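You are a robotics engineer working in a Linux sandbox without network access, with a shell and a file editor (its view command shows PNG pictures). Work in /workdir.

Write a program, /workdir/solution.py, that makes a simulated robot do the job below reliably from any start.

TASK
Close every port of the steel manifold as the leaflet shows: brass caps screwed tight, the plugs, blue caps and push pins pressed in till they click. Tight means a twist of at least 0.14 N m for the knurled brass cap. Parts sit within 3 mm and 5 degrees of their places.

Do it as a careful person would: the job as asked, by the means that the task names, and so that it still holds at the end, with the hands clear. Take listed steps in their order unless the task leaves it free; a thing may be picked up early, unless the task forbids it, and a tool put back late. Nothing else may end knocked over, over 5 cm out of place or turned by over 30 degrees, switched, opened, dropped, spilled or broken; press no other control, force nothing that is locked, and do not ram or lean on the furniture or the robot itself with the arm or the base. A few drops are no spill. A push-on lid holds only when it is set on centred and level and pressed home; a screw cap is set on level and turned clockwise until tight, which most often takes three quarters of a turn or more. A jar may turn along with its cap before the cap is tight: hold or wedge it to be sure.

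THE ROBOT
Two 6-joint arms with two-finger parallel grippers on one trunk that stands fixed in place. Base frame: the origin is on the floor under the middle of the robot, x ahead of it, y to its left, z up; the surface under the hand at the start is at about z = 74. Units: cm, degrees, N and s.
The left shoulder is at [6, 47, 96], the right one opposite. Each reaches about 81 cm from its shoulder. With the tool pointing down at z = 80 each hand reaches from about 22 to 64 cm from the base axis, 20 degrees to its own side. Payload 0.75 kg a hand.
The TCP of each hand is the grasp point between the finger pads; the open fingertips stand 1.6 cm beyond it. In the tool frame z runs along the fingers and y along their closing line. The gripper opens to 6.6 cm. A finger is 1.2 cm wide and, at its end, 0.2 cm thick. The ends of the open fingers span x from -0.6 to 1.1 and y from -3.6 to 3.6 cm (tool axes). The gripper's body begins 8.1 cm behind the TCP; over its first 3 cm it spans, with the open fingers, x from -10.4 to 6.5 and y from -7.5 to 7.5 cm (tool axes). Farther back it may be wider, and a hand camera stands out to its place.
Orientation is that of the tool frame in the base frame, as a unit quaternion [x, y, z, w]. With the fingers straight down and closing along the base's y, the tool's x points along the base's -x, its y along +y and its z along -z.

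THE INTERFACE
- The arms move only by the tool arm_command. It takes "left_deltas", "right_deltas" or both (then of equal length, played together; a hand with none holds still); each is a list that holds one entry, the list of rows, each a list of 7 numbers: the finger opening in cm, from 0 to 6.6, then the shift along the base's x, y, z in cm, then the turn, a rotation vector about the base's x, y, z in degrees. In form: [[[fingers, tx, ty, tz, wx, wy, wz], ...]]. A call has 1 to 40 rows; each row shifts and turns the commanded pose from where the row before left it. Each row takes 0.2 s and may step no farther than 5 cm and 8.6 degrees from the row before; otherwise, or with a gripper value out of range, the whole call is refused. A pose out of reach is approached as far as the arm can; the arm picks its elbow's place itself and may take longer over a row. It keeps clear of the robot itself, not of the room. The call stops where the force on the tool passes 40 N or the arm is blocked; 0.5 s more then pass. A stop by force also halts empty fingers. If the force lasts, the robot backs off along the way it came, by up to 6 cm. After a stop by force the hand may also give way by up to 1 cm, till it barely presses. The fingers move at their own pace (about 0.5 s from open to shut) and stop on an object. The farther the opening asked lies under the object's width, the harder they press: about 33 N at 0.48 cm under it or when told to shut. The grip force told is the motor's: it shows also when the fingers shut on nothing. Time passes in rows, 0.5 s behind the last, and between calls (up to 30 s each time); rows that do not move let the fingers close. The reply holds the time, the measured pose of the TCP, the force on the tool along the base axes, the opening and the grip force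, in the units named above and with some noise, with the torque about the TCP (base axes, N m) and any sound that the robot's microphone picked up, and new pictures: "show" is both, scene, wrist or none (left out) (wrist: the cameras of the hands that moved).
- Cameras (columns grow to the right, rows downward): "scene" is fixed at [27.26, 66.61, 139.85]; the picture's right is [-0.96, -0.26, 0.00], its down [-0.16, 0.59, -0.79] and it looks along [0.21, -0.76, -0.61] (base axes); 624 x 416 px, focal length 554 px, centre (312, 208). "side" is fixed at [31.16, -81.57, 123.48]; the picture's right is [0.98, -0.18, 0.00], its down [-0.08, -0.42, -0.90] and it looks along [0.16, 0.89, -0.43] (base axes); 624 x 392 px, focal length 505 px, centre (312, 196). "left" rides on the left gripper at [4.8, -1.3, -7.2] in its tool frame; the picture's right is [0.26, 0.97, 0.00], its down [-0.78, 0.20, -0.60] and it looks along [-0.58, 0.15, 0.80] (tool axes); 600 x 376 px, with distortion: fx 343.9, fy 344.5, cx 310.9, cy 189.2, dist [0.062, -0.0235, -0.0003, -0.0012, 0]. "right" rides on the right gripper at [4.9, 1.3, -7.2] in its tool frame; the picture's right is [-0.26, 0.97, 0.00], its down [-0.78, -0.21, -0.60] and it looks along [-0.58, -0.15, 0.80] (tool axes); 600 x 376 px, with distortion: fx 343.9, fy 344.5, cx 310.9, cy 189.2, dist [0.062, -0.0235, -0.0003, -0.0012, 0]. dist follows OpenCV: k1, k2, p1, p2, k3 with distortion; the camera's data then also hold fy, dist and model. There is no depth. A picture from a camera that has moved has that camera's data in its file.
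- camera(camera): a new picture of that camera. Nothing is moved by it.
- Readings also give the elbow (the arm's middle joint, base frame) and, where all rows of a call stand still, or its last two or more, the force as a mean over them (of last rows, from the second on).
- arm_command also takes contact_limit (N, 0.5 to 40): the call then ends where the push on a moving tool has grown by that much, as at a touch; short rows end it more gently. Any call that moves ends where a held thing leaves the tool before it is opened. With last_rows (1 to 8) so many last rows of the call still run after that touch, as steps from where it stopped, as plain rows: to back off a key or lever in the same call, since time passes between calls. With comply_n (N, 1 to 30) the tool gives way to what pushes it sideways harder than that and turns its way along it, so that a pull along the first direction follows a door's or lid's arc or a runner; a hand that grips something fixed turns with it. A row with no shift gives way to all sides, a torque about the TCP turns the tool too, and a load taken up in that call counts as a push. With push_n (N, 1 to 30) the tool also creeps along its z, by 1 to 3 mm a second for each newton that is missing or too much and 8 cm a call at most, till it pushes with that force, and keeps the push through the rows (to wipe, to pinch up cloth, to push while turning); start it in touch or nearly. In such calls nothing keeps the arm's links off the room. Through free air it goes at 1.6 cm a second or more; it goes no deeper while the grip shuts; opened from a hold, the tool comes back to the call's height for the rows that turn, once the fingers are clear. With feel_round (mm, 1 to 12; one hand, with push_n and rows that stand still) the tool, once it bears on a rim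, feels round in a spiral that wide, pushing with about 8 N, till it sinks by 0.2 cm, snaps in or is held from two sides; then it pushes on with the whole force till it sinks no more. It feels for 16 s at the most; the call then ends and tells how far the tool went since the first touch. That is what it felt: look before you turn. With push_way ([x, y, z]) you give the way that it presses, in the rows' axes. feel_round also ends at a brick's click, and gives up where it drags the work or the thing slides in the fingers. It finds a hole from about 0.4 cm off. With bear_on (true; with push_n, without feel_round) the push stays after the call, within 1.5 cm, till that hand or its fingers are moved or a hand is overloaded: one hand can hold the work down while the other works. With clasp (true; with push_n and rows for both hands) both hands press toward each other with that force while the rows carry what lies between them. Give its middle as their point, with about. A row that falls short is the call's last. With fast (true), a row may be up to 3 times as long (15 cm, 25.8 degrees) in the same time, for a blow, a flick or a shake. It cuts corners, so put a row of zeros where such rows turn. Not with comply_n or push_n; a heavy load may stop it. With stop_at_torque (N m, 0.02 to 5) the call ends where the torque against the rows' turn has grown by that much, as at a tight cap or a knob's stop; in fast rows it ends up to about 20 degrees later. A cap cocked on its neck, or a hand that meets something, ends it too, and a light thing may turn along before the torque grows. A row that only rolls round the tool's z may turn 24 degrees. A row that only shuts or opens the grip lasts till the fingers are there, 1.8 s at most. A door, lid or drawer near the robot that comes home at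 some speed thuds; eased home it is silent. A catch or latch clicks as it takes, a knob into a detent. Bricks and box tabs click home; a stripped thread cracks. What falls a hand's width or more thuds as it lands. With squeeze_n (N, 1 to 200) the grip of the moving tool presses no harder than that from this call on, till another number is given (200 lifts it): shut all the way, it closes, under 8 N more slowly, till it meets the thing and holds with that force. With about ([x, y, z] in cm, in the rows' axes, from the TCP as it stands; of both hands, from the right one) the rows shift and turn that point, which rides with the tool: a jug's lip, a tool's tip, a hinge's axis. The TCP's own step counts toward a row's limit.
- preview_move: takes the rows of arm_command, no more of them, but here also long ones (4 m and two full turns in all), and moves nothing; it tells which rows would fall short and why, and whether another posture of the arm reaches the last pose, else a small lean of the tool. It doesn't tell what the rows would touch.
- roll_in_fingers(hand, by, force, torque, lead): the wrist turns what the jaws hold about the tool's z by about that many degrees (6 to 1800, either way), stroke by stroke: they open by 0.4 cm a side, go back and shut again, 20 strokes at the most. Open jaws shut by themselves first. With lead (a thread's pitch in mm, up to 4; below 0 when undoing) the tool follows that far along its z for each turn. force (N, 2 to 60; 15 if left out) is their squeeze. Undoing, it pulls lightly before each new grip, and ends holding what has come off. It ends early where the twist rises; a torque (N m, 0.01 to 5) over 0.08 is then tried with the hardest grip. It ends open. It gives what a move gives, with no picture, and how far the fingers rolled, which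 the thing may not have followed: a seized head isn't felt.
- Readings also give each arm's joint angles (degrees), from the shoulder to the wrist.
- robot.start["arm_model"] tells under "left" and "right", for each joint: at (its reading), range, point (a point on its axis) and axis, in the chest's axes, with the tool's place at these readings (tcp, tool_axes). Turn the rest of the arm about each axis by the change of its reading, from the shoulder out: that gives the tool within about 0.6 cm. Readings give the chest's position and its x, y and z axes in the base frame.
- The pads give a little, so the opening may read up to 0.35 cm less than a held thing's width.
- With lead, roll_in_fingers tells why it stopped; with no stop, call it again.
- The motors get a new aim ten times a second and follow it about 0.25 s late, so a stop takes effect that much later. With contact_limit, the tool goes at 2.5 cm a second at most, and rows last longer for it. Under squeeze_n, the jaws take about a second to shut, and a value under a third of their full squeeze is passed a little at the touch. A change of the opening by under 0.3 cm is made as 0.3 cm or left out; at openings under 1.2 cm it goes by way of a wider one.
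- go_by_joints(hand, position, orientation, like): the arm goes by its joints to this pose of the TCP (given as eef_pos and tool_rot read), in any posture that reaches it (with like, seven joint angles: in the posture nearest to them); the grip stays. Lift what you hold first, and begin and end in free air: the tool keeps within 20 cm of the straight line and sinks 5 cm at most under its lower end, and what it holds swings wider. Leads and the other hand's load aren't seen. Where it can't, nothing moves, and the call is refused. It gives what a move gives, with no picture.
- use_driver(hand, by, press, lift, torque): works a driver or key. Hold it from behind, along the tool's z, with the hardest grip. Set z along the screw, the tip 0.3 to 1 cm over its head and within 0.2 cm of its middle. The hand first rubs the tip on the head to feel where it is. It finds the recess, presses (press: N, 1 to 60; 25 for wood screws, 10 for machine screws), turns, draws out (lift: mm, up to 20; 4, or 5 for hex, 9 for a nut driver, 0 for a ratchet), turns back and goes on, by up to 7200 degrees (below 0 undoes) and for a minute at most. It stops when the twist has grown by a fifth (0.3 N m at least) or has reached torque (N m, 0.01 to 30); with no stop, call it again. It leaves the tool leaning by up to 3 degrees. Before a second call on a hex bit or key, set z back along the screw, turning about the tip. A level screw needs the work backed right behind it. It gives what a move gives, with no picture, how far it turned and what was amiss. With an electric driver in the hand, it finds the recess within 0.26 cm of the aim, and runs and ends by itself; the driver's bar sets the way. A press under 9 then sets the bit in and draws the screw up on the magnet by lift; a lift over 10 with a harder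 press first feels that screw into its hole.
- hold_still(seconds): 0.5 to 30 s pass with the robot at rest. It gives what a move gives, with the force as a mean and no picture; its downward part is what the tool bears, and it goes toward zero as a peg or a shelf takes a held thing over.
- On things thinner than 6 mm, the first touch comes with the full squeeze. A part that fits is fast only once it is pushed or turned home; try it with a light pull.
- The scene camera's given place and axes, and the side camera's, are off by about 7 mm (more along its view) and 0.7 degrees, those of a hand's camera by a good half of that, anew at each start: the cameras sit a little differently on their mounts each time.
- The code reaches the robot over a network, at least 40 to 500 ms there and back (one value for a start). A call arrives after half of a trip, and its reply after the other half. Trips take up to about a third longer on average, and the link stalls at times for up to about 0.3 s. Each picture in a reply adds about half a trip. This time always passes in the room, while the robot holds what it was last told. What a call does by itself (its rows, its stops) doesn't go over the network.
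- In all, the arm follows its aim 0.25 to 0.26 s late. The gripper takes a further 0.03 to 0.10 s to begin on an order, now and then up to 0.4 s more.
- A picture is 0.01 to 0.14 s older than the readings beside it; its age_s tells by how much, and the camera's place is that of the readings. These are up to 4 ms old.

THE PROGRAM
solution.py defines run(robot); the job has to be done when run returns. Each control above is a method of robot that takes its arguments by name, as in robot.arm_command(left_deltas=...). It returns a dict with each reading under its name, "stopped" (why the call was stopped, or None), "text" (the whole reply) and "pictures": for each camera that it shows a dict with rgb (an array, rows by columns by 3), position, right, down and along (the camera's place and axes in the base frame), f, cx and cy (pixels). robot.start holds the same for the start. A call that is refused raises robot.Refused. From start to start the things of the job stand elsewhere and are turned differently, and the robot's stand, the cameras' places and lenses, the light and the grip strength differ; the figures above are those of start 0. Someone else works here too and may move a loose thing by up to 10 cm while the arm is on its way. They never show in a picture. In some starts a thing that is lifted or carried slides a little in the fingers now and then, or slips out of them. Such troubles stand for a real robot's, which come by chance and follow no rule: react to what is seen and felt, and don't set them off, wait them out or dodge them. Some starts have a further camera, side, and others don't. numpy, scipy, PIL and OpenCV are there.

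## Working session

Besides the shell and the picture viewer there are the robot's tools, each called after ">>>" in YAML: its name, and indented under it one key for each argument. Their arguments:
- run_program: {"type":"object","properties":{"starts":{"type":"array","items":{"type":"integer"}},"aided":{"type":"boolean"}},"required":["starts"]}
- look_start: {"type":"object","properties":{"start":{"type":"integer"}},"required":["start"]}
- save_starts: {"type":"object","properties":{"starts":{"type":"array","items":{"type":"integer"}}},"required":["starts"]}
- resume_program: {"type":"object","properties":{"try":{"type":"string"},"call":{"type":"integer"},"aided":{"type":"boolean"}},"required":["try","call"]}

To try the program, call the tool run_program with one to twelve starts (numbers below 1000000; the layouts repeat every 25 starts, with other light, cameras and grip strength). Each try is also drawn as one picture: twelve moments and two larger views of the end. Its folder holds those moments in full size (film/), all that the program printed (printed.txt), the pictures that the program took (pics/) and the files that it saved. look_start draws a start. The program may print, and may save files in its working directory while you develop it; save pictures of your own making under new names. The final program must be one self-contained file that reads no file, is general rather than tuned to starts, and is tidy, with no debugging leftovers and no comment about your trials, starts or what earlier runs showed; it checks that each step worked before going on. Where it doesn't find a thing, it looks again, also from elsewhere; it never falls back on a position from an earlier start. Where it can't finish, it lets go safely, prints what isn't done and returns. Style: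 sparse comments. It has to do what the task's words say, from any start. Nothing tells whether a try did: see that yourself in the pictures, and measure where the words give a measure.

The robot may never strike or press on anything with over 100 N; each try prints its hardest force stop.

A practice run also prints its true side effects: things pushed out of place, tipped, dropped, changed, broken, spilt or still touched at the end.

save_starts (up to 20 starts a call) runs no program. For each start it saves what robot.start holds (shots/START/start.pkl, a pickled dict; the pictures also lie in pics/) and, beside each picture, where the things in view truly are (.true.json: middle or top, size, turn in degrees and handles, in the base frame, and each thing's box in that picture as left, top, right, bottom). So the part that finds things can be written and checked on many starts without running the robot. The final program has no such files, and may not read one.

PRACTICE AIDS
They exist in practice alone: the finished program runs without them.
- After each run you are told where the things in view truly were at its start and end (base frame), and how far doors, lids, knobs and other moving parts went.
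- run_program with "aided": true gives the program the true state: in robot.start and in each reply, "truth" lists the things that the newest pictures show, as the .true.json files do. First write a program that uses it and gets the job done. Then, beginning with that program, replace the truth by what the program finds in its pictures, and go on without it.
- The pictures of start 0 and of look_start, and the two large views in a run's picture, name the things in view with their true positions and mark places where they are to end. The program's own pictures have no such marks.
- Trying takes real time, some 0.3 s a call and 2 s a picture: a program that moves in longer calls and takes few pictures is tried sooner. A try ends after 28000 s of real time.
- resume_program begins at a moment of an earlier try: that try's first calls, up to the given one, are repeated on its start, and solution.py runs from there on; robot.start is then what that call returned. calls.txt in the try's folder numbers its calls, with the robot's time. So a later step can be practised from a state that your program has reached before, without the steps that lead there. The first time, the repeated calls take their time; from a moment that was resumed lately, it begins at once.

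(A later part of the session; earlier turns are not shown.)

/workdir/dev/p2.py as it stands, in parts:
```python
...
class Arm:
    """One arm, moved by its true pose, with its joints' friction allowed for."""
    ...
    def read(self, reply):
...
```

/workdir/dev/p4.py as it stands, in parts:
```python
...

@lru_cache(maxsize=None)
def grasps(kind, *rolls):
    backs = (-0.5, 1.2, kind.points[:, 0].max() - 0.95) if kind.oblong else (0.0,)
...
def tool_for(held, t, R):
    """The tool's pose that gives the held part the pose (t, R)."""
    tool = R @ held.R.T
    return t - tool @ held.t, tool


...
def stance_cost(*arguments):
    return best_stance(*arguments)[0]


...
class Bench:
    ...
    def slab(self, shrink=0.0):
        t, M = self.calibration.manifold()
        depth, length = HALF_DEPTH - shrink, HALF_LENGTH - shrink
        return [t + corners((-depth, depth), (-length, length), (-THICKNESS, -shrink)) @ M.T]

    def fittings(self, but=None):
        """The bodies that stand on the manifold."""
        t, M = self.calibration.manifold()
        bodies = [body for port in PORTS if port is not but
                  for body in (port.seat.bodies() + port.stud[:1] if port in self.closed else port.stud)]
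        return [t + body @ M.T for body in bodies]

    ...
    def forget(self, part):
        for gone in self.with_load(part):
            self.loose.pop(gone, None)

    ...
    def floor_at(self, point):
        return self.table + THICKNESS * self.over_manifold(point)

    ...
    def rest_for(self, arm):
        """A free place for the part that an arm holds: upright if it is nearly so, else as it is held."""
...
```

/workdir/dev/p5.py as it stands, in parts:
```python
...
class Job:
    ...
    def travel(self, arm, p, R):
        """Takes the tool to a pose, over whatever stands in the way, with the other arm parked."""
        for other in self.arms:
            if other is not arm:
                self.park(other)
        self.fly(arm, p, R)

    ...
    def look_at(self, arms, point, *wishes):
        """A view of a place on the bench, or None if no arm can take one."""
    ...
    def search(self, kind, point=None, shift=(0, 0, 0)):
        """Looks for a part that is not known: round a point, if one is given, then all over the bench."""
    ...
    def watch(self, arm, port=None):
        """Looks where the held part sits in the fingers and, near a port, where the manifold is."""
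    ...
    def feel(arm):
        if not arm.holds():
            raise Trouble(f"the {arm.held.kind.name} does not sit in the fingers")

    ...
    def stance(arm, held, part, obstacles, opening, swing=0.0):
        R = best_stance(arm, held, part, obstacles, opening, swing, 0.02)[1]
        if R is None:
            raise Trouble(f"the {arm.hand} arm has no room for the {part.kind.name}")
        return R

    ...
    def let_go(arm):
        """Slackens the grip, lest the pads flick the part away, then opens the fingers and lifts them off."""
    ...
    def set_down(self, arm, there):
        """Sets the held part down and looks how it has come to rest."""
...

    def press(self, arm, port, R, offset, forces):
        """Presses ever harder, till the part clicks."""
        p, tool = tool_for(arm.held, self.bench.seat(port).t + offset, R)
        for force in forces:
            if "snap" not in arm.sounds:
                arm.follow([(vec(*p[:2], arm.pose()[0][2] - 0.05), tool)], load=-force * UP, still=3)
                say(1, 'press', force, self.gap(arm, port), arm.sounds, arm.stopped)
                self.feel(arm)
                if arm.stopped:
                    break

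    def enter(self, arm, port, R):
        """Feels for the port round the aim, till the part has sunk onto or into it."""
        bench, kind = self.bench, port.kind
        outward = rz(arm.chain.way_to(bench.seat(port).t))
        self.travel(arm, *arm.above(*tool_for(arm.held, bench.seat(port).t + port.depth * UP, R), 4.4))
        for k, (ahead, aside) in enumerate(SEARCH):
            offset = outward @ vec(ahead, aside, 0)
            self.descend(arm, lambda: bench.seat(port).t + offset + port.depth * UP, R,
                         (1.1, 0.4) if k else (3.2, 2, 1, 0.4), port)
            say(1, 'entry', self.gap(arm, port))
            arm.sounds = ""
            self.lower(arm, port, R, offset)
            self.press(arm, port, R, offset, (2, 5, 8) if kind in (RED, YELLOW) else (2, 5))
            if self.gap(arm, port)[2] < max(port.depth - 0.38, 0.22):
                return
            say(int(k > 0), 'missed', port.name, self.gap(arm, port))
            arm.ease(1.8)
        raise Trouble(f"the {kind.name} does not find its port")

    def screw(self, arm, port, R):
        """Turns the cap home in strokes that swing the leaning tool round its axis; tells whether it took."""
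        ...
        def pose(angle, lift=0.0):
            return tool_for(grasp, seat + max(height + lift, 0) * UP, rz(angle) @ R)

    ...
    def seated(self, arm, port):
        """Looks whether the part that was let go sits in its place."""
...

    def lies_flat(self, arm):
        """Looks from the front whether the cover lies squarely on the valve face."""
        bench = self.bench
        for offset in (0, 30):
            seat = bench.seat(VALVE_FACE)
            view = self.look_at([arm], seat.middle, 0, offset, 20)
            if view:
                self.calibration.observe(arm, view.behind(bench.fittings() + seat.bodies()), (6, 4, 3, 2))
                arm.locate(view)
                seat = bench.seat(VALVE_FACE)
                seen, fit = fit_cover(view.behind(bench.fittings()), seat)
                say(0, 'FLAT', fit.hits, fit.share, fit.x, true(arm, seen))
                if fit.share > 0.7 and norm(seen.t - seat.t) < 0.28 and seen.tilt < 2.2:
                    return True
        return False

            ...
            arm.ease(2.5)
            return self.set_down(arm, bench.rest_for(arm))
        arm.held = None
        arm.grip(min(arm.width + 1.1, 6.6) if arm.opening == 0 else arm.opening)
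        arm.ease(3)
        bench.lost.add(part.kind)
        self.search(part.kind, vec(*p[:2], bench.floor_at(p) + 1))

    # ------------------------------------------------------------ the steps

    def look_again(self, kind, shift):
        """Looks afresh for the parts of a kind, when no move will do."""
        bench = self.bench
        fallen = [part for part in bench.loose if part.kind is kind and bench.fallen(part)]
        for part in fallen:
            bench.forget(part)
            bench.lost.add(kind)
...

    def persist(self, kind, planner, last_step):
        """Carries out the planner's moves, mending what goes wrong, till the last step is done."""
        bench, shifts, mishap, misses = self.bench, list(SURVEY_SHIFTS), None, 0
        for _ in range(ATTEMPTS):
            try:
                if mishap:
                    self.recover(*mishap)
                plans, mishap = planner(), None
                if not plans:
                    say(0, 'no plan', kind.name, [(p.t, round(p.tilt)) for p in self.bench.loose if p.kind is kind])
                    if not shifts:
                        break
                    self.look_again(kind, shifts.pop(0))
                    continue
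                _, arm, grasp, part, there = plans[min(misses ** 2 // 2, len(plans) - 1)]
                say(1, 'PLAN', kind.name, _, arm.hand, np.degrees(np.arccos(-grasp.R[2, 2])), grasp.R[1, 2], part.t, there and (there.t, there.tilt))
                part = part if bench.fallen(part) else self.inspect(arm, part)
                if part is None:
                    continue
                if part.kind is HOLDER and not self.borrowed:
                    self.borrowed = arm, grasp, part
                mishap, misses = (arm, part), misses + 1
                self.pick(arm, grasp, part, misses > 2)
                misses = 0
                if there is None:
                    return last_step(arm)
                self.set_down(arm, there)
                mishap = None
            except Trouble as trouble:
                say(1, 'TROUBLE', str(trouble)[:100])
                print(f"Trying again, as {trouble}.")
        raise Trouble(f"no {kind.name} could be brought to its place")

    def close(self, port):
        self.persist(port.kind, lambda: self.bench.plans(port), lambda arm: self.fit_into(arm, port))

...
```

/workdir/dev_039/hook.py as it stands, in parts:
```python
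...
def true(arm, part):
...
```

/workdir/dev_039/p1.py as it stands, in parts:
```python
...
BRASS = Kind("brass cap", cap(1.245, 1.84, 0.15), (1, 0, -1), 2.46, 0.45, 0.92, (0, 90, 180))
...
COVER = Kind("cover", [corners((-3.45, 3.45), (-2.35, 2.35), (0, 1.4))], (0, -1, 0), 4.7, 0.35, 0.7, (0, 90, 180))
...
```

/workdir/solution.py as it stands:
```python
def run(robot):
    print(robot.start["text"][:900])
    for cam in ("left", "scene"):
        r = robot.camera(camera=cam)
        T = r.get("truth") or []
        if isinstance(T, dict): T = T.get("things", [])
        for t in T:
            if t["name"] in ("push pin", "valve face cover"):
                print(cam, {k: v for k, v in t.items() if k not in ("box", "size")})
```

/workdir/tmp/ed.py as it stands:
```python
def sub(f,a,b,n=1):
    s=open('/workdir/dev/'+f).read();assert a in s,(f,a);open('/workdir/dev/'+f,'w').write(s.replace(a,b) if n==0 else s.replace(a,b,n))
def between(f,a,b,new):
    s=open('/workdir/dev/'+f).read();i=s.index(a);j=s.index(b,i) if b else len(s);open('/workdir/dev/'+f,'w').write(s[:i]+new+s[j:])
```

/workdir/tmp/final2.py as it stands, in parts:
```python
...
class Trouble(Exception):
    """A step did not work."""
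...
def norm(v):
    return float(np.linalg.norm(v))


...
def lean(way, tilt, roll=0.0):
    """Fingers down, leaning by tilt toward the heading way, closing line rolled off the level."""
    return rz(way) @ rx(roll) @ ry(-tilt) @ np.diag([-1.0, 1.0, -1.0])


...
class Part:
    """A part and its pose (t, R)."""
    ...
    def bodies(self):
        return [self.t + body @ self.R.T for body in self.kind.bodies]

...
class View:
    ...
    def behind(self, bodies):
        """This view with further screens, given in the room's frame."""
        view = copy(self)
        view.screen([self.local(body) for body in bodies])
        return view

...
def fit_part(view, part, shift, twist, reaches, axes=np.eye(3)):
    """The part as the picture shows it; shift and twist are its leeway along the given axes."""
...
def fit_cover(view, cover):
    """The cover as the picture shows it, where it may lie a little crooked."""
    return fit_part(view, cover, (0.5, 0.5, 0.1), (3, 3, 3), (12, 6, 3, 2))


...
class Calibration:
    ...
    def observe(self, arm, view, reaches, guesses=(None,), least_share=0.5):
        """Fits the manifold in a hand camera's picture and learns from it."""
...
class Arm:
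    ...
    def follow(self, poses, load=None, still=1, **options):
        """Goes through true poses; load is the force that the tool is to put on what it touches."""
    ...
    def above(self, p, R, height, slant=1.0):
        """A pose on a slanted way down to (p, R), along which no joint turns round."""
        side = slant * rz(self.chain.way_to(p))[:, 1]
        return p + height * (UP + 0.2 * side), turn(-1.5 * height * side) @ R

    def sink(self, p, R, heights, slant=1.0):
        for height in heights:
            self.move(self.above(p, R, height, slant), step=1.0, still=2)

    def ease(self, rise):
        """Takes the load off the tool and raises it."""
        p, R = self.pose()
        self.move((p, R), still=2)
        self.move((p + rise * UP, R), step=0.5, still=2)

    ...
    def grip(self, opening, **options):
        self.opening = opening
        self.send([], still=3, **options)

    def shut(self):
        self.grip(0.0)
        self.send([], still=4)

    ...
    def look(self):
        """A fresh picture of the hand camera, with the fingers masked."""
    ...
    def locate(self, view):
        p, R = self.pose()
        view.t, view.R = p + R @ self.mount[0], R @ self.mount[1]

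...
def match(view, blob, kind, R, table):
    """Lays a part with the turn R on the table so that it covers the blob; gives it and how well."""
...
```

>>> resume_program:
  try: "048_start1033"
  call: 486
  aided: true

```text
start 1033: the program ran to its end; ended at 1057 s after 2 calls; force stops 0; side effects: mf cover is still touched; mf pin0 is still touched; picture: runs/049_start1033/film.png
truly, at the start (base frame, cm): valve face cover middle [50.3, 26.2, 74.7], turned -122.0 degrees; large port plug middle [65.7, -12.2, 75.3], turned -80.0 degrees; large port plug middle [64.7, -29.9, 75.3], turned -110.0 degrees; small port plug middle [54.9, -15.5, 75.3], turned -127.0 degrees; small port plug middle [46.6, -19.8, 75.3], turned -55.0 degrees; small port plug middle [57.2, -27.1, 75.3], turned -91.0 degrees; thread cap middle [45.9, -12.0, 74.8], turned -125.0 degrees; thread cap middle [38.4, -19.9, 74.8], turned -55.0 degrees; knurled brass cap middle [36.9, 7.0, 74.9], turned -68.0 degrees; knurled brass cap middle [60.7, 30.8, 74.9], turned -124.0 degrees; push pin middle [70.9, 24.7, 76.2], turned -108.0 degrees; push pin middle [69.6, 20.5, 76.2], turned -108.0 degrees; steel manifold middle [55.7, 1.0, 77.3], turned -90.0 degrees
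truly, at the end (base frame, cm): valve face cover middle [58.6, 1.0, 79.2], turned -90.0 degrees; large port plug middle [65.7, -12.2, 75.3], turned -80.0 degrees; large port plug middle [64.7, -29.9, 75.3], turned -110.0 degrees; small port plug middle [46.6, -19.8, 75.3], turned -55.0 degrees; small port plug middle [57.2, -27.1, 75.3], turned -91.0 degrees; thread cap middle [45.9, -12.0, 74.8], turned -125.0 degrees; thread cap middle [38.4, -19.9, 74.8], turned -55.0 degrees; knurled brass cap middle [52.5, 10.6, 80.2], turned -7.0 degrees; knurled brass cap middle [52.5, -8.6, 80.2], turned -158.0 degrees; push pin middle [58.6, -1.1, 79.7], turned -126.0 degrees; push pin middle [69.6, 20.4, 76.2], turned -107.0 degrees; steel manifold middle [55.7, 1.0, 77.3], turned -90.0 degrees; leaflet middle [80.1, -6.4, 87.3], turned -93.0 degrees; push pin holder middle [70.2, 22.4, 75.3], turned -108.0 degrees
t: 1055.6
left_eef_pos: [58.33, -0.2, 82.16]
left_tool_rot: [0.329, 0.861, -0.156, 0.356]
left_wrist_force: [-8.7, 9.0, 36.9]
left_mean force: [-8.21, 8.28, 36.73]
left_torque: [-0.13, -0.4, 0.01]
left_grip_width: 1.26
left_gripper_force: 28.2
left_joint angles: [41.4, 56.9, 0.0, 55.3, 5.7, 22.2, -4.7]
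left_elbow: [27.31, 28.21, 107.41]
right_eef_pos: [32.38, -40.08, 100.49]
right_tool_rot: [-0.138, 0.99, 0.0, 0.015]
right_wrist_force: [0.7, 0.0, 0.0]
right_mean force: [-0.11, -0.21, 0.03]
right_torque: [0.05, 0.01, -0.04]
right_grip_width: 3.55
right_gripper_force: 0.0
right_joint angles: [14.8, -16.3, 0.0, 117.9, -0.1, 76.7, -1.1]
right_elbow: [3.39, -47.7, 126.49]
left joints allow a turn about the tool's z of: [170.0, -180.0]
chest position: [-0.06, -0.01, 95.99]
chest axes: [[1.0, 0.0, 0.0007], [0.0, 1.0, 0.0], [-0.0007, 0.0, 1.0]]
left {'name': 'valve face cover', 'centre': [58.6, 1.0, 79.2], 'yaw': -90.0, 'tilt': 0, 'foot_top_z': [78.5, 79.9]}
left {'name': 'push pin', 'centre': [58.6, -1.1, 79.7], 'yaw': -126.0, 'tilt': 6, 'foot_top_z': [78.1, 81.3]}
left {'name': 'push pin', 'centre': [69.6, 20.4, 76.2], 'yaw': -107.0, 'tilt': 0, 'foot_top_z': [74.7, 77.7]}
scene {'name': 'valve face cover', 'centre': [58.6, 1.0, 79.2], 'yaw': -90.0, 'tilt': 0, 'foot_top_z': [78.5, 79.9]}
scene {'name': 'push pin', 'centre': [58.6, -1.1, 79.7], 'yaw': -126.0, 'tilt': 6, 'foot_top_z': [78.1, 81.3]}
scene {'name': 'push pin', 'centre': [69.6, 20.4, 76.2], 'yaw': -107.0, 'tilt': 0, 'foot_top_z': [74.7, 77.7]}
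```

>>> resume_program:
  try: "048_start1033"
  call: 489
  aided: true

```text
start 1033: the program ran to its end; ended at 1062 s after 2 calls; force stops 0; side effects: mf pin0 is still touched; picture: runs/050_start1033/film.png
truly, at the start (base frame, cm): valve face cover middle [50.3, 26.2, 74.7], turned -122.0 degrees; large port plug middle [65.7, -12.2, 75.3], turned -80.0 degrees; large port plug middle [64.7, -29.9, 75.3], turned -110.0 degrees; small port plug middle [54.9, -15.5, 75.3], turned -127.0 degrees; small port plug middle [46.6, -19.8, 75.3], turned -55.0 degrees; small port plug middle [57.2, -27.1, 75.3], turned -91.0 degrees; thread cap middle [45.9, -12.0, 74.8], turned -125.0 degrees; thread cap middle [38.4, -19.9, 74.8], turned -55.0 degrees; knurled brass cap middle [36.9, 7.0, 74.9], turned -68.0 degrees; knurled brass cap middle [60.7, 30.8, 74.9], turned -124.0 degrees; push pin middle [70.9, 24.7, 76.2], turned -108.0 degrees; push pin middle [69.6, 20.5, 76.2], turned -108.0 degrees; steel manifold middle [55.7, 1.0, 77.3], turned -90.0 degrees
truly, at the end (base frame, cm): valve face cover middle [58.6, 1.1, 79.2], turned -90.0 degrees; large port plug middle [65.7, -12.2, 75.3], turned -80.0 degrees; large port plug middle [64.7, -29.9, 75.3], turned -110.0 degrees; small port plug middle [46.6, -19.8, 75.3], turned -55.0 degrees; small port plug middle [57.2, -27.1, 75.3], turned -91.0 degrees; thread cap middle [45.9, -12.0, 74.8], turned -125.0 degrees; thread cap middle [38.4, -19.9, 74.8], turned -55.0 degrees; knurled brass cap middle [52.5, 10.6, 80.2], turned -7.0 degrees; knurled brass cap middle [52.5, -8.6, 80.2], turned -158.0 degrees; push pin middle [58.6, -1.1, 79.8], turned -124.0 degrees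; push pin middle [69.6, 20.4, 76.2], turned -107.0 degrees; steel manifold middle [55.7, 1.0, 77.3], turned -90.0 degrees; leaflet middle [80.1, -6.4, 87.3], turned -93.0 degrees; push pin holder middle [70.2, 22.4, 75.3], turned -108.0 degrees
t: 1060.5
left_eef_pos: [58.04, -0.07, 82.48]
left_tool_rot: [0.332, 0.865, -0.152, 0.345]
left_wrist_force: [15.1, -13.2, -14.6]
left_mean force: [15.05, -13.08, -14.69]
left_torque: [-0.18, -0.27, -0.05]
left_grip_width: 1.26
left_gripper_force: 28.2
left_joint angles: [41.5, 56.4, 0.0, 54.9, 5.5, 24.6, -4.5]
left_elbow: [27.21, 28.31, 107.71]
right_eef_pos: [32.38, -40.08, 100.49]
right_tool_rot: [-0.138, 0.99, 0.0, 0.015]
right_wrist_force: [0.6, -0.1, 0.0]
right_mean force: [-0.16, -0.27, 0.05]
right_torque: [0.05, 0.01, -0.04]
right_grip_width: 3.55
right_gripper_force: 0.0
right_joint angles: [14.8, -16.3, 0.0, 117.9, -0.1, 76.7, -1.2]
right_elbow: [3.39, -47.7, 126.49]
left joints allow a turn about the tool's z of: [170.0, -180.0]
chest position: [0.05, -0.02, 96.0]
chest axes: [[1.0, 0.0, -0.0005], [0.0, 1.0, 0.0003], [0.0005, -0.0003, 1.0]]
left {'name': 'valve face cover', 'centre': [58.6, 1.1, 79.2], 'yaw': -90.0, 'tilt': 0, 'foot_top_z': [78.5, 79.9]}
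left {'name': 'push pin', 'centre': [58.6, -1.1, 79.8], 'yaw': -124.0, 'tilt': 7, 'foot_top_z': [78.1, 81.4]}
left {'name': 'push pin', 'centre': [69.6, 20.4, 76.2], 'yaw': -107.0, 'tilt': 0, 'foot_top_z': [74.7, 77.7]}
scene {'name': 'valve face cover', 'centre': [58.6, 1.1, 79.2], 'yaw': -90.0, 'tilt': 0, 'foot_top_z': [78.5, 79.9]}
scene {'name': 'push pin', 'centre': [58.6, -1.1, 79.8], 'yaw': -124.0, 'tilt': 7, 'foot_top_z': [78.1, 81.4]}
scene {'name': 'push pin', 'centre': [69.6, 20.4, 76.2], 'yaw': -107.0, 'tilt': 0, 'foot_top_z': [74.7, 77.7]}
```

>>> resume_program:
  try: "048_start1033"
  call: 498
  aided: true

```text
start 1033: the program ran to its end; ended at 1080 s after 2 calls; force stops 1, the hardest at 40 N; side effects: none; picture: runs/051_start1033/film.png
truly, at the start (base frame, cm): valve face cover middle [50.3, 26.2, 74.7], turned -122.0 degrees; large port plug middle [65.7, -12.2, 75.3], turned -80.0 degrees; large port plug middle [64.7, -29.9, 75.3], turned -110.0 degrees; small port plug middle [54.9, -15.5, 75.3], turned -127.0 degrees; small port plug middle [46.6, -19.8, 75.3], turned -55.0 degrees; small port plug middle [57.2, -27.1, 75.3], turned -91.0 degrees; thread cap middle [45.9, -12.0, 74.8], turned -125.0 degrees; thread cap middle [38.4, -19.9, 74.8], turned -55.0 degrees; knurled brass cap middle [36.9, 7.0, 74.9], turned -68.0 degrees; knurled brass cap middle [60.7, 30.8, 74.9], turned -124.0 degrees; push pin middle [70.9, 24.7, 76.2], turned -108.0 degrees; push pin middle [69.6, 20.5, 76.2], turned -108.0 degrees; steel manifold middle [55.7, 1.0, 77.3], turned -90.0 degrees
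truly, at the end (base frame, cm): valve face cover middle [58.7, 1.0, 79.2], turned -89.0 degrees; large port plug middle [65.7, -12.2, 75.3], turned -80.0 degrees; large port plug middle [64.7, -29.9, 75.3], turned -110.0 degrees; small port plug middle [54.9, -15.5, 75.3], turned -127.0 degrees; small port plug middle [46.6, -19.8, 75.3], turned -55.0 degrees; small port plug middle [57.2, -27.1, 75.3], turned -91.0 degrees; thread cap middle [45.9, -12.0, 74.8], turned -125.0 degrees; thread cap middle [38.4, -19.9, 74.8], turned -55.0 degrees; knurled brass cap middle [52.5, 10.6, 80.2], turned -7.0 degrees; knurled brass cap middle [52.5, -8.6, 80.2], turned -158.0 degrees; push pin middle [58.7, -1.2, 79.8], turned -123.0 degrees; push pin middle [69.6, 20.4, 76.2], turned -107.0 degrees; steel manifold middle [55.7, 1.0, 77.3], turned -90.0 degrees; push pin holder middle [70.2, 22.4, 75.3], turned -108.0 degrees; leaflet middle [80.1, -6.4, 87.3], turned -93.0 degrees
t: 1079.2
left_eef_pos: [46.09, 5.92, 93.35]
left_tool_rot: [0.372, 0.926, -0.043, 0.054]
left_wrist_force: [8.4, -7.8, -1.0]
left_mean force: [8.54, -7.92, -1.13]
left_torque: [-0.13, -0.01, -0.08]
left_grip_width: 6.59
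left_gripper_force: 0.0
left_joint angles: [45.0, 42.7, 0.0, 48.9, 2.1, 80.8, 1.0]
left_elbow: [23.51, 29.51, 114.01]
right_eef_pos: [32.38, -40.08, 100.49]
right_tool_rot: [-0.138, 0.99, 0.001, 0.016]
right_wrist_force: [0.6, -0.1, 0.0]
right_mean force: [-0.16, -0.28, 0.06]
right_torque: [0.05, 0.01, -0.04]
right_grip_width: 3.55
right_gripper_force: 0.0
right_joint angles: [14.8, -16.3, 0.0, 117.9, -0.1, 76.7, -1.2]
right_elbow: [3.39, -47.7, 126.49]
left joints allow a turn about the tool's z of: [170.0, -170.0]
chest position: [0.01, -0.0, 96.0]
chest axes: [[1.0, 0.0, 0.0], [0.0, 1.0, 0.0], [0.0, 0.0, 1.0]]
stops so far: 1, the hardest at 40 N
left {'name': 'valve face cover', 'centre': [58.7, 1.0, 79.2], 'yaw': -89.0, 'tilt': 0, 'foot_top_z': [78.5, 79.9]}
left {'name': 'push pin', 'centre': [58.7, -1.2, 79.8], 'yaw': -123.0, 'tilt': 1, 'foot_top_z': [78.3, 81.4]}
left {'name': 'push pin', 'centre': [69.6, 20.4, 76.2], 'yaw': -107.0, 'tilt': 0, 'foot_top_z': [74.7, 77.7]}
scene {'name': 'valve face cover', 'centre': [58.7, 1.0, 79.2], 'yaw': -89.0, 'tilt': 0, 'foot_top_z': [78.5, 79.9]}
scene {'name': 'push pin', 'centre': [58.7, -1.2, 79.8], 'yaw': -123.0, 'tilt': 1, 'foot_top_z': [78.3, 81.4]}
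scene {'name': 'push pin', 'centre': [69.6, 20.4, 76.2], 'yaw': -107.0, 'tilt': 0, 'foot_top_z': [74.7, 77.7]}
```

>>> resume_program:
  try: "048_start1033"
  call: 479
  aided: true

```text
start 1033: the program ran to its end; ended at 1045 s after 2 calls; force stops 0; side effects: mf pin0 is still touched; picture: runs/052_start1033/film.png
truly, at the start (base frame, cm): valve face cover middle [50.3, 26.2, 74.7], turned -122.0 degrees; large port plug middle [65.7, -12.2, 75.3], turned -80.0 degrees; large port plug middle [64.7, -29.9, 75.3], turned -110.0 degrees; small port plug middle [54.9, -15.5, 75.3], turned -127.0 degrees; small port plug middle [46.6, -19.8, 75.3], turned -55.0 degrees; small port plug middle [57.2, -27.1, 75.3], turned -91.0 degrees; thread cap middle [45.9, -12.0, 74.8], turned -125.0 degrees; thread cap middle [38.4, -19.9, 74.8], turned -55.0 degrees; knurled brass cap middle [36.9, 7.0, 74.9], turned -68.0 degrees; knurled brass cap middle [60.7, 30.8, 74.9], turned -124.0 degrees; push pin middle [70.9, 24.7, 76.2], turned -108.0 degrees; push pin middle [69.6, 20.5, 76.2], turned -108.0 degrees; steel manifold middle [55.7, 1.0, 77.3], turned -90.0 degrees
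truly, at the end (base frame, cm): valve face cover middle [58.7, 1.0, 79.2], turned -90.0 degrees; large port plug middle [65.7, -12.2, 75.3], turned -80.0 degrees; large port plug middle [64.7, -29.9, 75.3], turned -110.0 degrees; small port plug middle [46.6, -19.8, 75.3], turned -55.0 degrees; small port plug middle [57.2, -27.1, 75.3], turned -91.0 degrees; thread cap middle [45.9, -12.0, 74.8], turned -125.0 degrees; thread cap middle [38.4, -19.9, 74.8], turned -55.0 degrees; knurled brass cap middle [52.5, 10.6, 80.2], turned -7.0 degrees; knurled brass cap middle [52.5, -8.6, 80.2], turned -158.0 degrees; push pin middle [58.6, -1.1, 80.2], turned -130.0 degrees; push pin middle [69.6, 20.4, 76.2], turned -107.0 degrees; steel manifold middle [55.7, 1.0, 77.3], turned -90.0 degrees; leaflet middle [80.1, -6.4, 87.3], turned -93.0 degrees; push pin holder middle [70.2, 22.4, 75.3], turned -108.0 degrees
t: 1044.2
left_eef_pos: [58.35, -0.24, 83.13]
left_tool_rot: [0.326, 0.861, -0.157, 0.357]
left_wrist_force: [8.3, -6.3, 5.4]
left_mean force: [5.77, -3.82, 5.59]
left_torque: [-0.04, -0.08, 0.0]
left_grip_width: 1.24
left_gripper_force: 28.2
left_joint angles: [41.4, 56.0, 0.0, 55.1, 5.7, 23.2, -4.5]
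left_elbow: [27.11, 28.31, 107.81]
right_eef_pos: [32.38, -40.08, 100.49]
right_tool_rot: [-0.138, 0.99, 0.0, 0.015]
right_wrist_force: [0.7, 0.0, 0.0]
right_mean force: [-0.09, -0.19, 0.03]
right_torque: [0.05, 0.01, -0.04]
right_grip_width: 3.55
right_gripper_force: 0.0
right_joint angles: [14.8, -16.3, 0.0, 117.9, -0.1, 76.7, -1.1]
right_elbow: [3.39, -47.7, 126.49]
left joints allow a turn about the tool's z of: [170.0, -180.0]
chest position: [0.0, -0.0, 96.0]
chest axes: [[1.0, 0.0, 0.0001], [0.0, 1.0, 0.0], [-0.0001, 0.0, 1.0]]
left {'name': 'valve face cover', 'centre': [58.7, 1.0, 79.2], 'yaw': -90.0, 'tilt': 0, 'foot_top_z': [78.5, 79.9]}
left {'name': 'push pin', 'centre': [58.6, -1.1, 80.2], 'yaw': -130.0, 'tilt': 5, 'foot_top_z': [78.6, 81.8]}
left {'name': 'push pin', 'centre': [69.6, 20.4, 76.2], 'yaw': -107.0, 'tilt': 0, 'foot_top_z': [74.7, 77.7]}
scene {'name': 'valve face cover', 'centre': [58.7, 1.0, 79.2], 'yaw': -90.0, 'tilt': 0, 'foot_top_z': [78.5, 79.9]}
scene {'name': 'push pin', 'centre': [58.6, -1.1, 80.2], 'yaw': -130.0, 'tilt': 5, 'foot_top_z': [78.6, 81.8]}
scene {'name': 'push pin', 'centre': [69.6, 20.4, 76.2], 'yaw': -107.0, 'tilt': 0, 'foot_top_z': [74.7, 77.7]}
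```

```bash
cd /workdir && python3 - <<'EOF'
import cv2,numpy as np
ims=[cv2.imread(f'runs/048_start1033/pics/{n}_left.png')[::-1,::-1][120:376,150:450] for n in (527,547,556)]
cv2.imwrite('tmp/a.png',cv2.resize(np.hstack(ims),None,fx=1.6,fy=1.6,interpolation=cv2.INTER_CUBIC))
EOF
sed -n 200,245p dev/p1.py
```

```text
class Port:
    """A place on the manifold: the part as it sits there, and how far it sinks from its first touch."""

    def __init__(self, name, kind, x, y, seat, depth):
        self.name, self.kind, self.depth = name, kind, depth
        self.swing = 45.0 * (kind is BRASS)
        self.seat = Part(kind, (x, y, seat), rz(90))
        self.stud = []
        if kind in (BRASS, BLUE):
            self.stud = [vec(x, y, 0) + body for body in (lathe((0, 1.25), (0.7, 1.25)),
                                                          lathe((0.7, 0.9), (seat + depth, 0.9)))]


VALVE_FACE = Port("valve face", COVER, 3.0, 0.0, 0.0, 0.39)
STEPS = ([Port("M1", BRASS, -3.2, 9.6, 0.8, 1.2), Port("M2", BRASS, -3.2, -9.6, 0.8, 1.2)],
         [VALVE_FACE],
         [Port("right pin hole", PIN, 3.0, -2.2, 1.4, 1.9), Port("left pin hole", PIN, 3.0, 2.2, 1.4, 1.9)],
         [Port("X", BLUE, 3.0, 6.0, 0.8, 1.4), Port("Y", BLUE, 3.0, -6.0, 0.8, 1.4)],
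         [Port("P", RED, 3.0, 9.8, -1.1, 1.1), Port("T", RED, 3.0, -9.8, -1.1, 1.1)],
         [Port("A", YELLOW, -3.2, 3.6, -1.1, 1.1), Port("L", YELLOW, -3.2, 0.0, -1.1, 1.1),
          Port("B", YELLOW, -3.2, -3.6, -1.1, 1.1)])
PORTS = [port for step in STEPS for port in step]


# ---------------------------------------------------------------- the gripper

def finger_edges(width):
    pieces = []
    for side in (-1, 1):
        def at(x, out, z):
            return x, side * (width / 2 + out), z
        pieces += [(*segment(at(1.511, 1.817, -2), at(0.797, 0.338, 1.5), 24, (0, 0.95)), -side),
                   (*segment(at(0.75, -0.005, 1.754), at(-0.218, -0.005, 1.74), 8, (0.12, 0.85)), -side),
                   (*segment(at(-0.218, -0.005, 1.74), at(-1.93, 0.47, -3), 30, (0.03, 1)), -side)]
    return edge_set(pieces)


def finger_hulls(width):
    hulls = []
    for side in (-1, 1):
        def block(xs, outs, z):
            return corners(xs, [side * (width / 2 + out) for out in outs], [z])
        root = block((-2.0, 1.8), (0.35, 2.35), -3.2)
        hulls += [np.r_[block((-0.22, 0.75), (0, 0.24), 1.75), root],
                  np.r_[root, block((-2.5, 2.9), (0.2, 3.0), -3.7), block((-2.5, 3.0), (0.2, 3.4), -6.0)]]
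    return hulls
```

View /workdir/tmp/a.png

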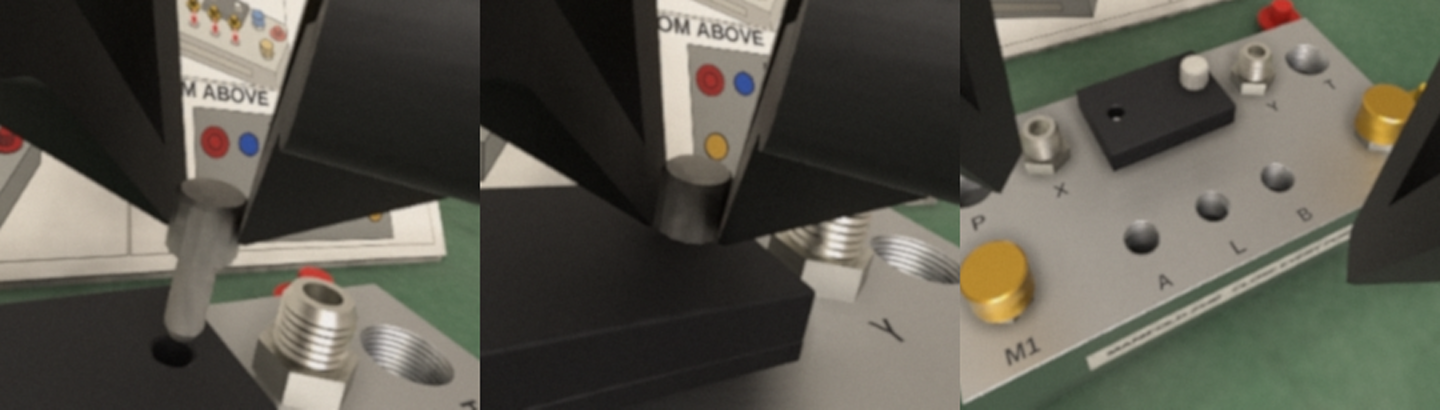

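```bash
cd /workdir && cp tmp/final2.py solution.py; grep -h -E "\] again|NOT SEATED|does not go home" runs/0[2-4]*_start*/said.txt | cut -c1-120 | head -20; echo; grep -h " press " runs/03[0-9]_start*/said.txt | grep snap | awk '{print $3}' | sort -n | uniq -c; echo; f=$(ls runs/03[0-8]_start*/said.txt | tail -1); echo $f; grep -E " press |SEATED" $f | sed -E 's/ +/ /g; s/heard: //' | cut -c1-130 | sed -n 4,60p; cat tmp/ed.py
```

```text
[859] again B [0.22 0.13 0.26]
[217] again M1 [ 0.22 -0.71  1.16]
[247] again M1 [ 0.17 -0.15  1.  ]
[1142] again L [0.02 0.14 0.09]
[1124] again T [-0.09 -0.26 -0.18]
[102] again M1 [ 0.01 -0.1   0.95]

      1 2
      4 5
     41 8
     44 11
     26 14
      3 17

runs/037_start260/said.txt
[119] press 5 [ 0.05 -0.05 0.61] None
[269] SEATED M1 41 0.62 [ 0.06 -0.09 -0.03] TRUE-me [-0.06 0.09 0.01] z[79.3, 81.1] yaw -85.0 tilt 0
[299] press 2 [-0.01 -0.01 0.61] None
[300] press 5 [-0.02 -0.02 0.61] None
def sub(f,a,b,n=1):
    s=open('/workdir/dev/'+f).read();assert a in s,(f,a);open('/workdir/dev/'+f,'w').write(s.replace(a,b) if n==0 else s.replace(a,b,n))
def between(f,a,b,new):
    s=open('/workdir/dev/'+f).read();i=s.index(a);j=s.index(b,i) if b else len(s);open('/workdir/dev/'+f,'w').write(s[:i]+new+s[j:])
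```

```bash
cd /workdir && for f in $(grep -l -E "\] again [BLT]" runs/0[2-4]*_start*/said.txt); do echo $f; grep -B14 -A22 -E "\] again [BLT]" $f | grep -E "press|again|SEATED|TROUBLE|entry" | sed -E 's/ +/ /g; s/heard: //' | cut -c1-110; done; echo; cat runs/0[23]*_start*/said.txt | grep -E "\] press " | grep snap | grep -o -E "\[[^]]*\] heard" | tr -d '[]' | awk '{print int($3*10+10.5)/10-1}' | sort -n | uniq -c | tr '\n' ';'
```

```text
runs/026_start215/said.txt
[847] entry [ 0.08 -0.13 1.05]
[850] press 2 [0.17 0.16 0.89] None
[851] press 5 [0.18 0.16 0.87] None
[852] press 8 [0.17 0.14 0.53] None
[853] press 8 [0.18 0.14 0.48] None
[854] press 11 [0.19 0.18 0.45] None
[855] press 14 [0.21 0.17 0.33] None
[856] press 17 [0.22 0.16 0.31] None
[857] press 20 [0.21 0.17 0.3 ] None
[858] press 23 [0.21 0.15 0.29] None
[859] press 26 [0.22 0.13 0.26] None
[859] again B [0.22 0.13 0.26]
[872] entry [-0.02 0.1 1.32]
[875] press 2 [ 0.01 -0.03 0.76] None
[876] press 5 [ 0.01 -0.02 0.56] None
[877] press 8 [0.02 0. 0.4 ] None
[878] press 8 [0.01 0. 0.4 ] None
[879] press 11 [ 0.01 -0.02 0.39] None
[880] press 14 [-0. -0.1 0.02] snap None
[885] SEATED B 39 0.95 [-0.02 0.02 -0.03] TRUE-me [ 0.02 -0.02 0.05] z[77.4, 80.0] yaw -16.0 tilt 0
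runs/036_start231/said.txt
[1131] entry [-0.03 -0.17 1.09]
[1133] press 2 [-0.12 0.18 0.95] None
[1134] press 5 [-0.05 0.16 0.6 ] None
[1135] press 8 [-0.02 0.11 0.31] None
[1136] press 8 [-0. 0.09 0.26] None
[1137] press 11 [0.01 0.11 0.25] None
[1138] press 14 [0.02 0.12 0.24] None
[1139] press 17 [0.02 0.12 0.22] None
[1140] press 20 [0.01 0.12 0.14] None
[1141] press 23 [0.01 0.13 0.12] None
[1142] press 26 [0.02 0.14 0.09] None
[1142] again L [0.02 0.14 0.09]
[1145] TROUBLE the left arm has no room for the yellow plug
[1187] entry [ 0. -0. 0.99]
runs/036_start310/said.txt
[1115] press 2 [-0.08 -0.15 0.45] None
[1116] press 5 [-0.08 -0.16 0.44] None
[1117] press 8 [-0.08 -0.17 0.42] None
[1118] press 8 [-0.05 -0.16 0.34] None
[1119] press 11 [-0.04 -0.17 0.34] None
[1120] press 14 [-0.06 -0.21 0.22] None
[1121] press 17 [-0.08 -0.25 0.06] None
[1122] press 20 [-0.08 -0.25 -0.07] None
[1123] press 23 [-0.07 -0.25 -0.1 ] None
[1124] press 26 [-0.09 -0.26 -0.18] None
[1124] again T [-0.09 -0.26 -0.18]
[1128] TROUBLE the right arm was stopped: stopped in row 4 (right hand): the held thing left the tool; the com

      5 -0.3;     13 -0.2;     74 -0.1;     94 0;      7 0.1;
```

```bash
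cd /workdir && python3 - <<'EOF'
import glob,re,collections
st=collections.defaultdict(lambda:[0,0,0]);bad=[]
for f in sorted(glob.glob('runs/03[0-8]_start*/said.txt')+glob.glob('runs/02[6-9]_start*/said.txt')):
    kind=None;run=0
    for l in open(f):
        m=re.match(r'\[\d+\] PLAN (\w+ ?\w*?) [\d.]',l)
        if m: kind=m.group(1)
        m=re.match(r'\[(\d+)\] held (\S+) (\d+) (\S+)',l)
        if m:
            ok=float(m.group(4))>.6 and int(m.group(3))>20
            st[kind][0]+=1; st[kind][1]+=not ok; st[kind][2]+= ok and m.group(2)!='1'
            if not ok: bad.append((f.split('/')[1],m.group(1),kind,m.group(3),m.group(4)))
print(dict(st))
for b in bad:
    if b[2]=='push pin':print(b)
print(collections.Counter((b[0],b[2]) for b in bad).most_common(14))
EOF
grep -h " missed " runs/03[0-8]_start*/said.txt runs/02[6-9]_start*/said.txt | awk '{print $3}' | sort | uniq -c
```

```text
{'brass cap': [1117, 87, 67], 'cover': [380, 24, 13], 'push pin': [292, 58, 14], 'blue cap': [276, 0, 2], 'red plug': [376, 1, 4], 'yellow plug': [396, 0, 6], 'pin holder': [12, 0, 0]}
('026_start213', '422', 'push pin', '26', '0.41')
('026_start213', '424', 'push pin', '29', '0.42')
('026_start213', '463', 'push pin', '35', '0.6')
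('026_start215', '443', 'push pin', '35', '0.55')
('026_start215', '476', 'push pin', '28', '0.47')
('026_start216', '423', 'push pin', '29', '0.44')
('026_start216', '425', 'push pin', '34', '0.4')
('026_start217', '462', 'push pin', '35', '0.6')
('026_start218', '422', 'push pin', '10', '0.13')
('026_start218', '424', 'push pin', '15', '0.29')
('032_start219', '419', 'push pin', '35', '0.52')
('032_start219', '531', 'push pin', '39', '0.6')
('032_start221', '516', 'push pin', '16', '0.18')
('032_start221', '518', 'push pin', '24', '0.41')
('032_start221', '520', 'push pin', '28', '0.49')
('032_start222', '511', 'push pin', '26', '0.35')
('032_start222', '513', 'push pin', '42', '0.52')
('034_start225', '388', 'push pin', '37', '0.54')
('034_start225', '392', 'push pin', '21', '0.3')
('034_start225', '394', 'push pin', '35', '0.51')
('034_start225', '396', 'push pin', '32', '0.45')
('034_start225', '398', 'push pin', '42', '0.58')
('034_start225', '433', 'push pin', '32', '0.48')
('034_start227', '422', 'push pin', '41', '0.59')
('034_start233', '428', 'push pin', '38', '0.6')
('034_start233', '466', 'push pin', '31', '0.41')
('034_start236', '446', 'push pin', '30', '0.42')
('034_start236', '448', 'push pin', '25', '0.42')
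('034_start236', '450', 'push pin', '31', '0.51')
('034_start236', '452', 'push pin', '34', '0.54')
('034_start236', '486', 'push pin', '38', '0.59')
('034_start243', '423', 'push pin', '8', '0.11')
('034_start243', '425', 'push pin', '23', '0.42')
('034_start243', '427', 'push pin', '29', '0.5')
('034_start244', '563', 'push pin', '9', '0.28')
('034_start244', '568', 'push pin', '12', '0.43')
('034_start244', '570', 'push pin', '12', '0.35')
('034_start244', '572', 'push pin', '9', '0.33')
('034_start244', '815', 'push pin', '19', '0.66')
('034_start244', '821', 'push pin', '9', '0.33')
('034_start244', '823', 'push pin', '11', '0.31')
('034_start244', '825', 'push pin', '9', '0.32')
('034_start244', '861', 'push pin', '41', '0.6')
('034_start244', '863', 'push pin', '39', '0.57')
('034_start247', '424', 'push pin', '19', '0.24')
('034_start247', '426', 'push pin', '12', '0.16')
('034_start247', '428', 'push pin', '26', '0.41')
('034_start247', '430', 'push pin', '31', '0.46')
('034_start247', '465', 'push pin', '20', '0.32')
('034_start247', '467', 'push pin', '28', '0.52')
('036_start231', '564', 'push pin', '35', '0.45')
('036_start231', '608', 'push pin', '32', '0.58')
('036_start231', '610', 'push pin', '28', '0.51')
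('036_start231', '612', 'push pin', '26', '0.47')
('036_start231', '645', 'push pin', '23', '0.37')
('036_start239', '538', 'push pin', '34', '0.57')
('036_start269', '489', 'push pin', '28', '0.43')
('036_start269', '571', 'push pin', '26', '0.43')
[(('027_start205', 'brass cap'), 14), (('033_start235', 'brass cap'), 10), (('034_start244', 'push pin'), 10), (('028_start206', 'brass cap'), 9), (('028_start208', 'brass cap'), 6), (('033_start205', 'brass cap'), 6), (('034_start225', 'push pin'), 6), (('034_start244', 'brass cap'), 6), (('034_start247', 'push pin'), 6), (('033_start219', 'brass cap'), 5), (('033_start224', 'brass cap'), 5), (('034_start236', 'push pin'), 5), (('036_start231', 'push pin'), 5), (('027_start206', 'brass cap'), 4)]
      5 A
      1 B
      1 L
      3 T
      3 left
     23 the
```

```bash
cd /workdir && cp -r dev dev_048 && cd tmp && python3 - <<'EOF'
from ed import *
sub('p4.py','''@lru_cache(maxsize=None)
def grasps(''','''class Poke(Part):
    """An upright part in the tool's frame, with the corner of the shut fingertips on the middle of its top."""

    def __init__(self, kind, tilt):
        R = lean(0, tilt)
        super().__init__(kind, vec(0.7, 0, 1.75) - R.T @ (kind.height * UP), R.T)
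        self.opening, self.cost = 0.0, (tilt / 45) ** 2


@lru_cache(maxsize=None)
def grasps(''')

between('p5.py','    def press(self','    def enter(self','''    def press(self, arm, p, R, forces):
        """Presses down ever harder with the tool over p, till there is a click."""
        for force in forces:
            if "snap" not in arm.sounds:
                arm.follow([(vec(*p[:2], arm.pose()[0][2] - 0.05), R)], load=-force * UP, still=3)
                say(1, 'press', force, arm.pose()[0] - p, arm.sounds, arm.stopped)
                if arm.held:
                    self.feel(arm)
                if arm.stopped:
                    break

    def stuck(self, arm, port):
        """Raises the held part gently, unless it has clicked; tells whether it stays in its port."""
        if "snap" not in arm.sounds:
            arm.ease(2.5)
        gap = self.gap(arm, port)
        return gap[2] < 1.2 and norm(gap[:2]) < 1.0

''')
sub('p5.py','''            self.press(arm, port, R, offset, (2, 5, 8) if kind in (RED, YELLOW) else (2, 5))
''','''            self.press(arm, *tool_for(arm.held, bench.seat(port).t + offset, R),
                       (2, 5, 8) if kind in (RED, YELLOW) else (2, 5))
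''')
sub('p5.py','''            arm.sounds = ""
            self.lower''','''            self.lower''')

between('p5.py','    def lies_flat(self','    # ------------------------------------------------------------ the steps','''    def front_views(self, arm, port):
        """Yields views of a port from the front, each with the seat as the manifold's edges place it."""
        bench = self.bench
        for offset in (0, 30):
            seat = bench.seat(port)
            view = self.look_at([arm], seat.middle, 0, offset, 20)
            if view:
                self.calibration.observe(arm, view.behind(bench.fittings() + seat.bodies()), (6, 4, 3, 2))
                arm.locate(view)
                yield view.behind(bench.fittings(port)), bench.seat(port)

    def lies_flat(self, arm):
        """Looks whether the cover lies squarely on the valve face."""
        for view, seat in self.front_views(arm, VALVE_FACE):
            seen, fit = fit_cover(view, seat)
            say(0, 'FLAT', fit.hits, fit.share, fit.x, true(arm, seen))
            if fit.share > 0.7 and norm(seen.t - seat.t) < 0.28 and seen.tilt < 2.2:
                return True
        return False

    def rise_in(self, arm, port):
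        """Looks how far a part that stands in a port is above its seat; None if there is no such part."""
        for view, seat in self.front_views(arm, port):
            seen, fit = fit_part(view.behind(self.bench.slab()), Part(port.kind, seat.t + 0.4 * UP, seat.R),
                                 (0.08, 0.08, 0.5), (2, 2, 1), (12, 6, 3, 2))
            off = seen.t - seat.t
            say(0, 'RISE', fit.hits, fit.share, off, seen.tilt, true(arm, seen))
            if fit.share > 0.6 and fit.hits > 20 and norm(off[:2]) < 0.25 and -0.3 < off[2] < port.depth - 0.3:
                return off[2]
        return None

    def fit_into(self, arm, port):
        bench, kind, arm.sounds = self.bench, port.kind, ""
        TAG[0] = 'fit ' + port.name
        for attempt in range(3):
            R = self.stance(arm, arm.held, bench.seat(port), bench.obstacles(None, port), kind.width + 1, port.swing)
            self.enter(arm, port, rz(port.swing) @ R)
            if kind not in (BRASS, COVER):
                self.press(arm, *tool_for(arm.held, bench.seat(port).t, R), range(8, 28 + 3 * attempt, 3))
            if kind is COVER or (self.screw(arm, port, R) if kind is BRASS else "snap" in arm.sounds):
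                break
            say(0, 'again', port.name, self.gap(arm, port))
            if self.stuck(arm, port):
                raise Trouble(f"the {kind.name} sticks short of home")
            self.watch(arm)
        else:
            raise Trouble(f"the {kind.name} does not go home")
        arm.ease(0.05)
        self.let_go(arm)
        if kind is COVER and not self.lies_flat(arm):
            raise Trouble("the cover does not lie flat")
        if kind is not COVER and not self.seated(arm, port):
            say(0, 'NOT SEATED', port.name)
            bench.doubts.append(f"the {kind.name} at {port.name} was not seen to sit in its place")
        bench.closed.append(port)

    def drive_home(self, arm, port, rise):
        """Finishes a part that stands in its port: a brass cap is gripped anew, any other is pushed on its top."""
        bench, kind, obstacles = self.bench, port.kind, self.bench.obstacles(None, port)
        TAG[0] = 'drive home'
        holds = grasps(kind, 0) if kind is BRASS else [Poke(kind, tilt) for tilt in range(8, 53, 4)]
        hold = min(holds, key=lambda hold: hold.cost + stance_cost(arm, hold, bench.seat(port), obstacles,
                                                                   hold.opening, port.swing, 0.02))
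        R = self.stance(arm, hold, bench.seat(port), obstacles, hold.opening, port.swing)

        def aim():
            return tool_for(hold, bench.seat(port).t + rise * UP, rz(port.swing) @ R)

        arm.opening = hold.opening
        self.travel(arm, *arm.above(*aim(), 4.4))
        for height in (3.2, 2, 1, 0.4):
            arm.sink(*aim(), [height])
            self.calibration.observe(arm, arm.look().behind(bench.fittings() + bench.seat(port).bodies()), (6, 4, 3, 2))
        arm.sink(*aim(), [0])
        if kind is BRASS:
            arm.held = arm.grasp = hold
            arm.shut()
            self.feel(arm)
            if not self.screw(arm, port, R):
                raise Trouble("the brass cap does not take")
            arm.ease(0.05)
            self.let_go(arm)
        else:
            self.press(arm, *aim(), range(2, 33, 3))
            arm.ease(2.5)

    def finish(self, arm, port):
        """Closes a port in which a part has stayed after a mishap; tells whether there is one."""
        for attempt in range(3):
            rise = self.rise_in(arm, port)
            if rise is None:
                return False
            if "snap" in arm.sounds or attempt == (1 if port.kind is BRASS else 2):
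                break
            self.drive_home(arm, port, rise)
        if rise > 0.25 or (port.kind is not BRASS and "snap" not in arm.sounds):
            self.bench.doubts.append(f"the {port.kind.name} at {port.name} may not be home")
        self.bench.closed.append(port)
        return True

    def recover(self, arm, part, port=None):
        """Frees the fingers after a mishap and looks where the part has got to, first in the port that it was for."""
        bench, p = self.bench, arm.pose()[0]
        say(1, 'recover', arm.hand, p, arm.width)
        bench.forget(part)
        if arm.held and arm.width > 0.4:
            if not port:
                arm.ease(2.5)
            if not port or not self.stuck(arm, port):
                return self.set_down(arm, bench.rest_for(arm))
            arm.ease(0.05)
            self.let_go(arm)
        else:
            arm.held = None
            arm.grip(min(arm.width + 1.1, 6.6) if arm.opening == 0 else arm.opening)
            arm.ease(3)
        if not port or not self.finish(arm, port):
            bench.lost.add(part.kind)
            self.search(part.kind, vec(*p[:2], bench.floor_at(p) + 1))

''')
sub('p5.py','def persist(self, kind, planner, last_step):','def persist(self, kind, planner, last_step, port=None):')
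sub('p5.py','''                    self.recover(*mishap)
''','''                    self.recover(*mishap)
                if port in bench.closed:
                    return
''')
sub('p5.py','''                if there is None:
                    return last_step(arm)''','''                if there is None:
                    mishap = arm, part, None if kind is COVER else port
                    return last_step(arm)''')
sub('p5.py','lambda arm: self.fit_into(arm, port))','lambda arm: self.fit_into(arm, port), port)')
EOF
cd .. && dev/final && cp solution.py tmp/cand3.py
```

```text
undefined set()
1952 lines; long: []
```

```bash
cd /workdir/tmp && python3 - <<'EOF'
from ed import *
sub('p4.py','''        self.opening, self.cost = 0.0, (tilt / 45) ** 2
''','''        self.cost = (tilt / 45) ** 2
''')
sub('p5.py','''            if self.gap(arm, port)[2] < max(port.depth - 0.38, 0.22):''','''            if "snap" in arm.sounds or self.gap(arm, port)[2] < max(port.depth - 0.38, 0.22):''')
between('p5.py','        holds = grasps(kind, 0) if','        def aim():','''        seat, opening = bench.seat(port), (kind.width + 1.2) * (kind is BRASS)
        hold = min(grasps(kind, 0) if kind is BRASS else [Poke(kind, tilt) for tilt in range(8, 53, 4)],
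                   key=lambda hold: hold.cost + stance_cost(arm, hold, seat, obstacles, opening, port.swing, 0.02))
        R = self.stance(arm, hold, seat, obstacles, opening, port.swing)

''')
sub('p5.py','arm.opening = hold.opening','arm.opening = opening')
sub('p5.py','bench.fittings() + bench.seat(port).bodies()), (6, 4, 3, 2))\n        arm.sink(*aim(), [0])','bench.fittings() + seat.bodies()), (6, 4, 3, 2))\n        arm.sink(*aim(), [0])')
EOF
cd .. && cat > dev/x9.py <<'EOF'

LAST = 0
ONCE = set(); STATE = {}
_press = Job.press; _fit = Job.fit_into; _stuck = Job.stuck; _twist = Arm.twist; _close = Job.close; _dh = Job.drive_home
def fit_into(self, arm, port):
    first = port.name not in ONCE; ONCE.add(port.name)
    rng = np.random.default_rng(int(abs(arm.q).sum() * 1000))
    STATE.update(on=first and port.kind is not COVER, most=rng.choice([5, 8, 8, 11]), strokes=rng.integers(1, 16))
    try: return _fit(self, arm, port)
    finally: STATE['on'] = False
Job.fit_into = fit_into
def press(self, arm, p, R, forces):
    if STATE.get('on') and isinstance(forces, range):
        _press(self, arm, p, R, [f for f in forces if f <= STATE['most']])
        STATE['hold'] = True
        raise Trouble('p')
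    return _press(self, arm, p, R, forces)
Job.press = press
def stuck(self, arm, port):
    if STATE.pop('hold', False): return True
    return _stuck(self, arm, port)
Job.stuck = stuck
def twist(self, angle):
    if STATE.get('on'):
        STATE['strokes'] -= 1
        if STATE['strokes'] <= 0: raise Trouble('b')
    return _twist(self, angle)
Arm.twist = twist
def close(self, port):
    if port.kind is not COVER:
        arm = self.arms[port.seat.t[1] < 0]
        say(1, 'EMPTY', port.name, self.rise_in(arm, port))
    _close(self, port)
    say(1, 'CLOSED', port.name)
Job.close = close
import builtins
def print(*a):
    if not str(a[0]).startswith('Trying again, as p.') and a[0] != '': builtins.print(str(a[0])[:300] if not str(a[0]).startswith('[') else '')
EOF
dev/mk p1.py p2.py p3.py p4.py p5.py x9.py; python3 -c "import ast;ast.parse(open('solution.py').read())"
```

```text
(no output)
```

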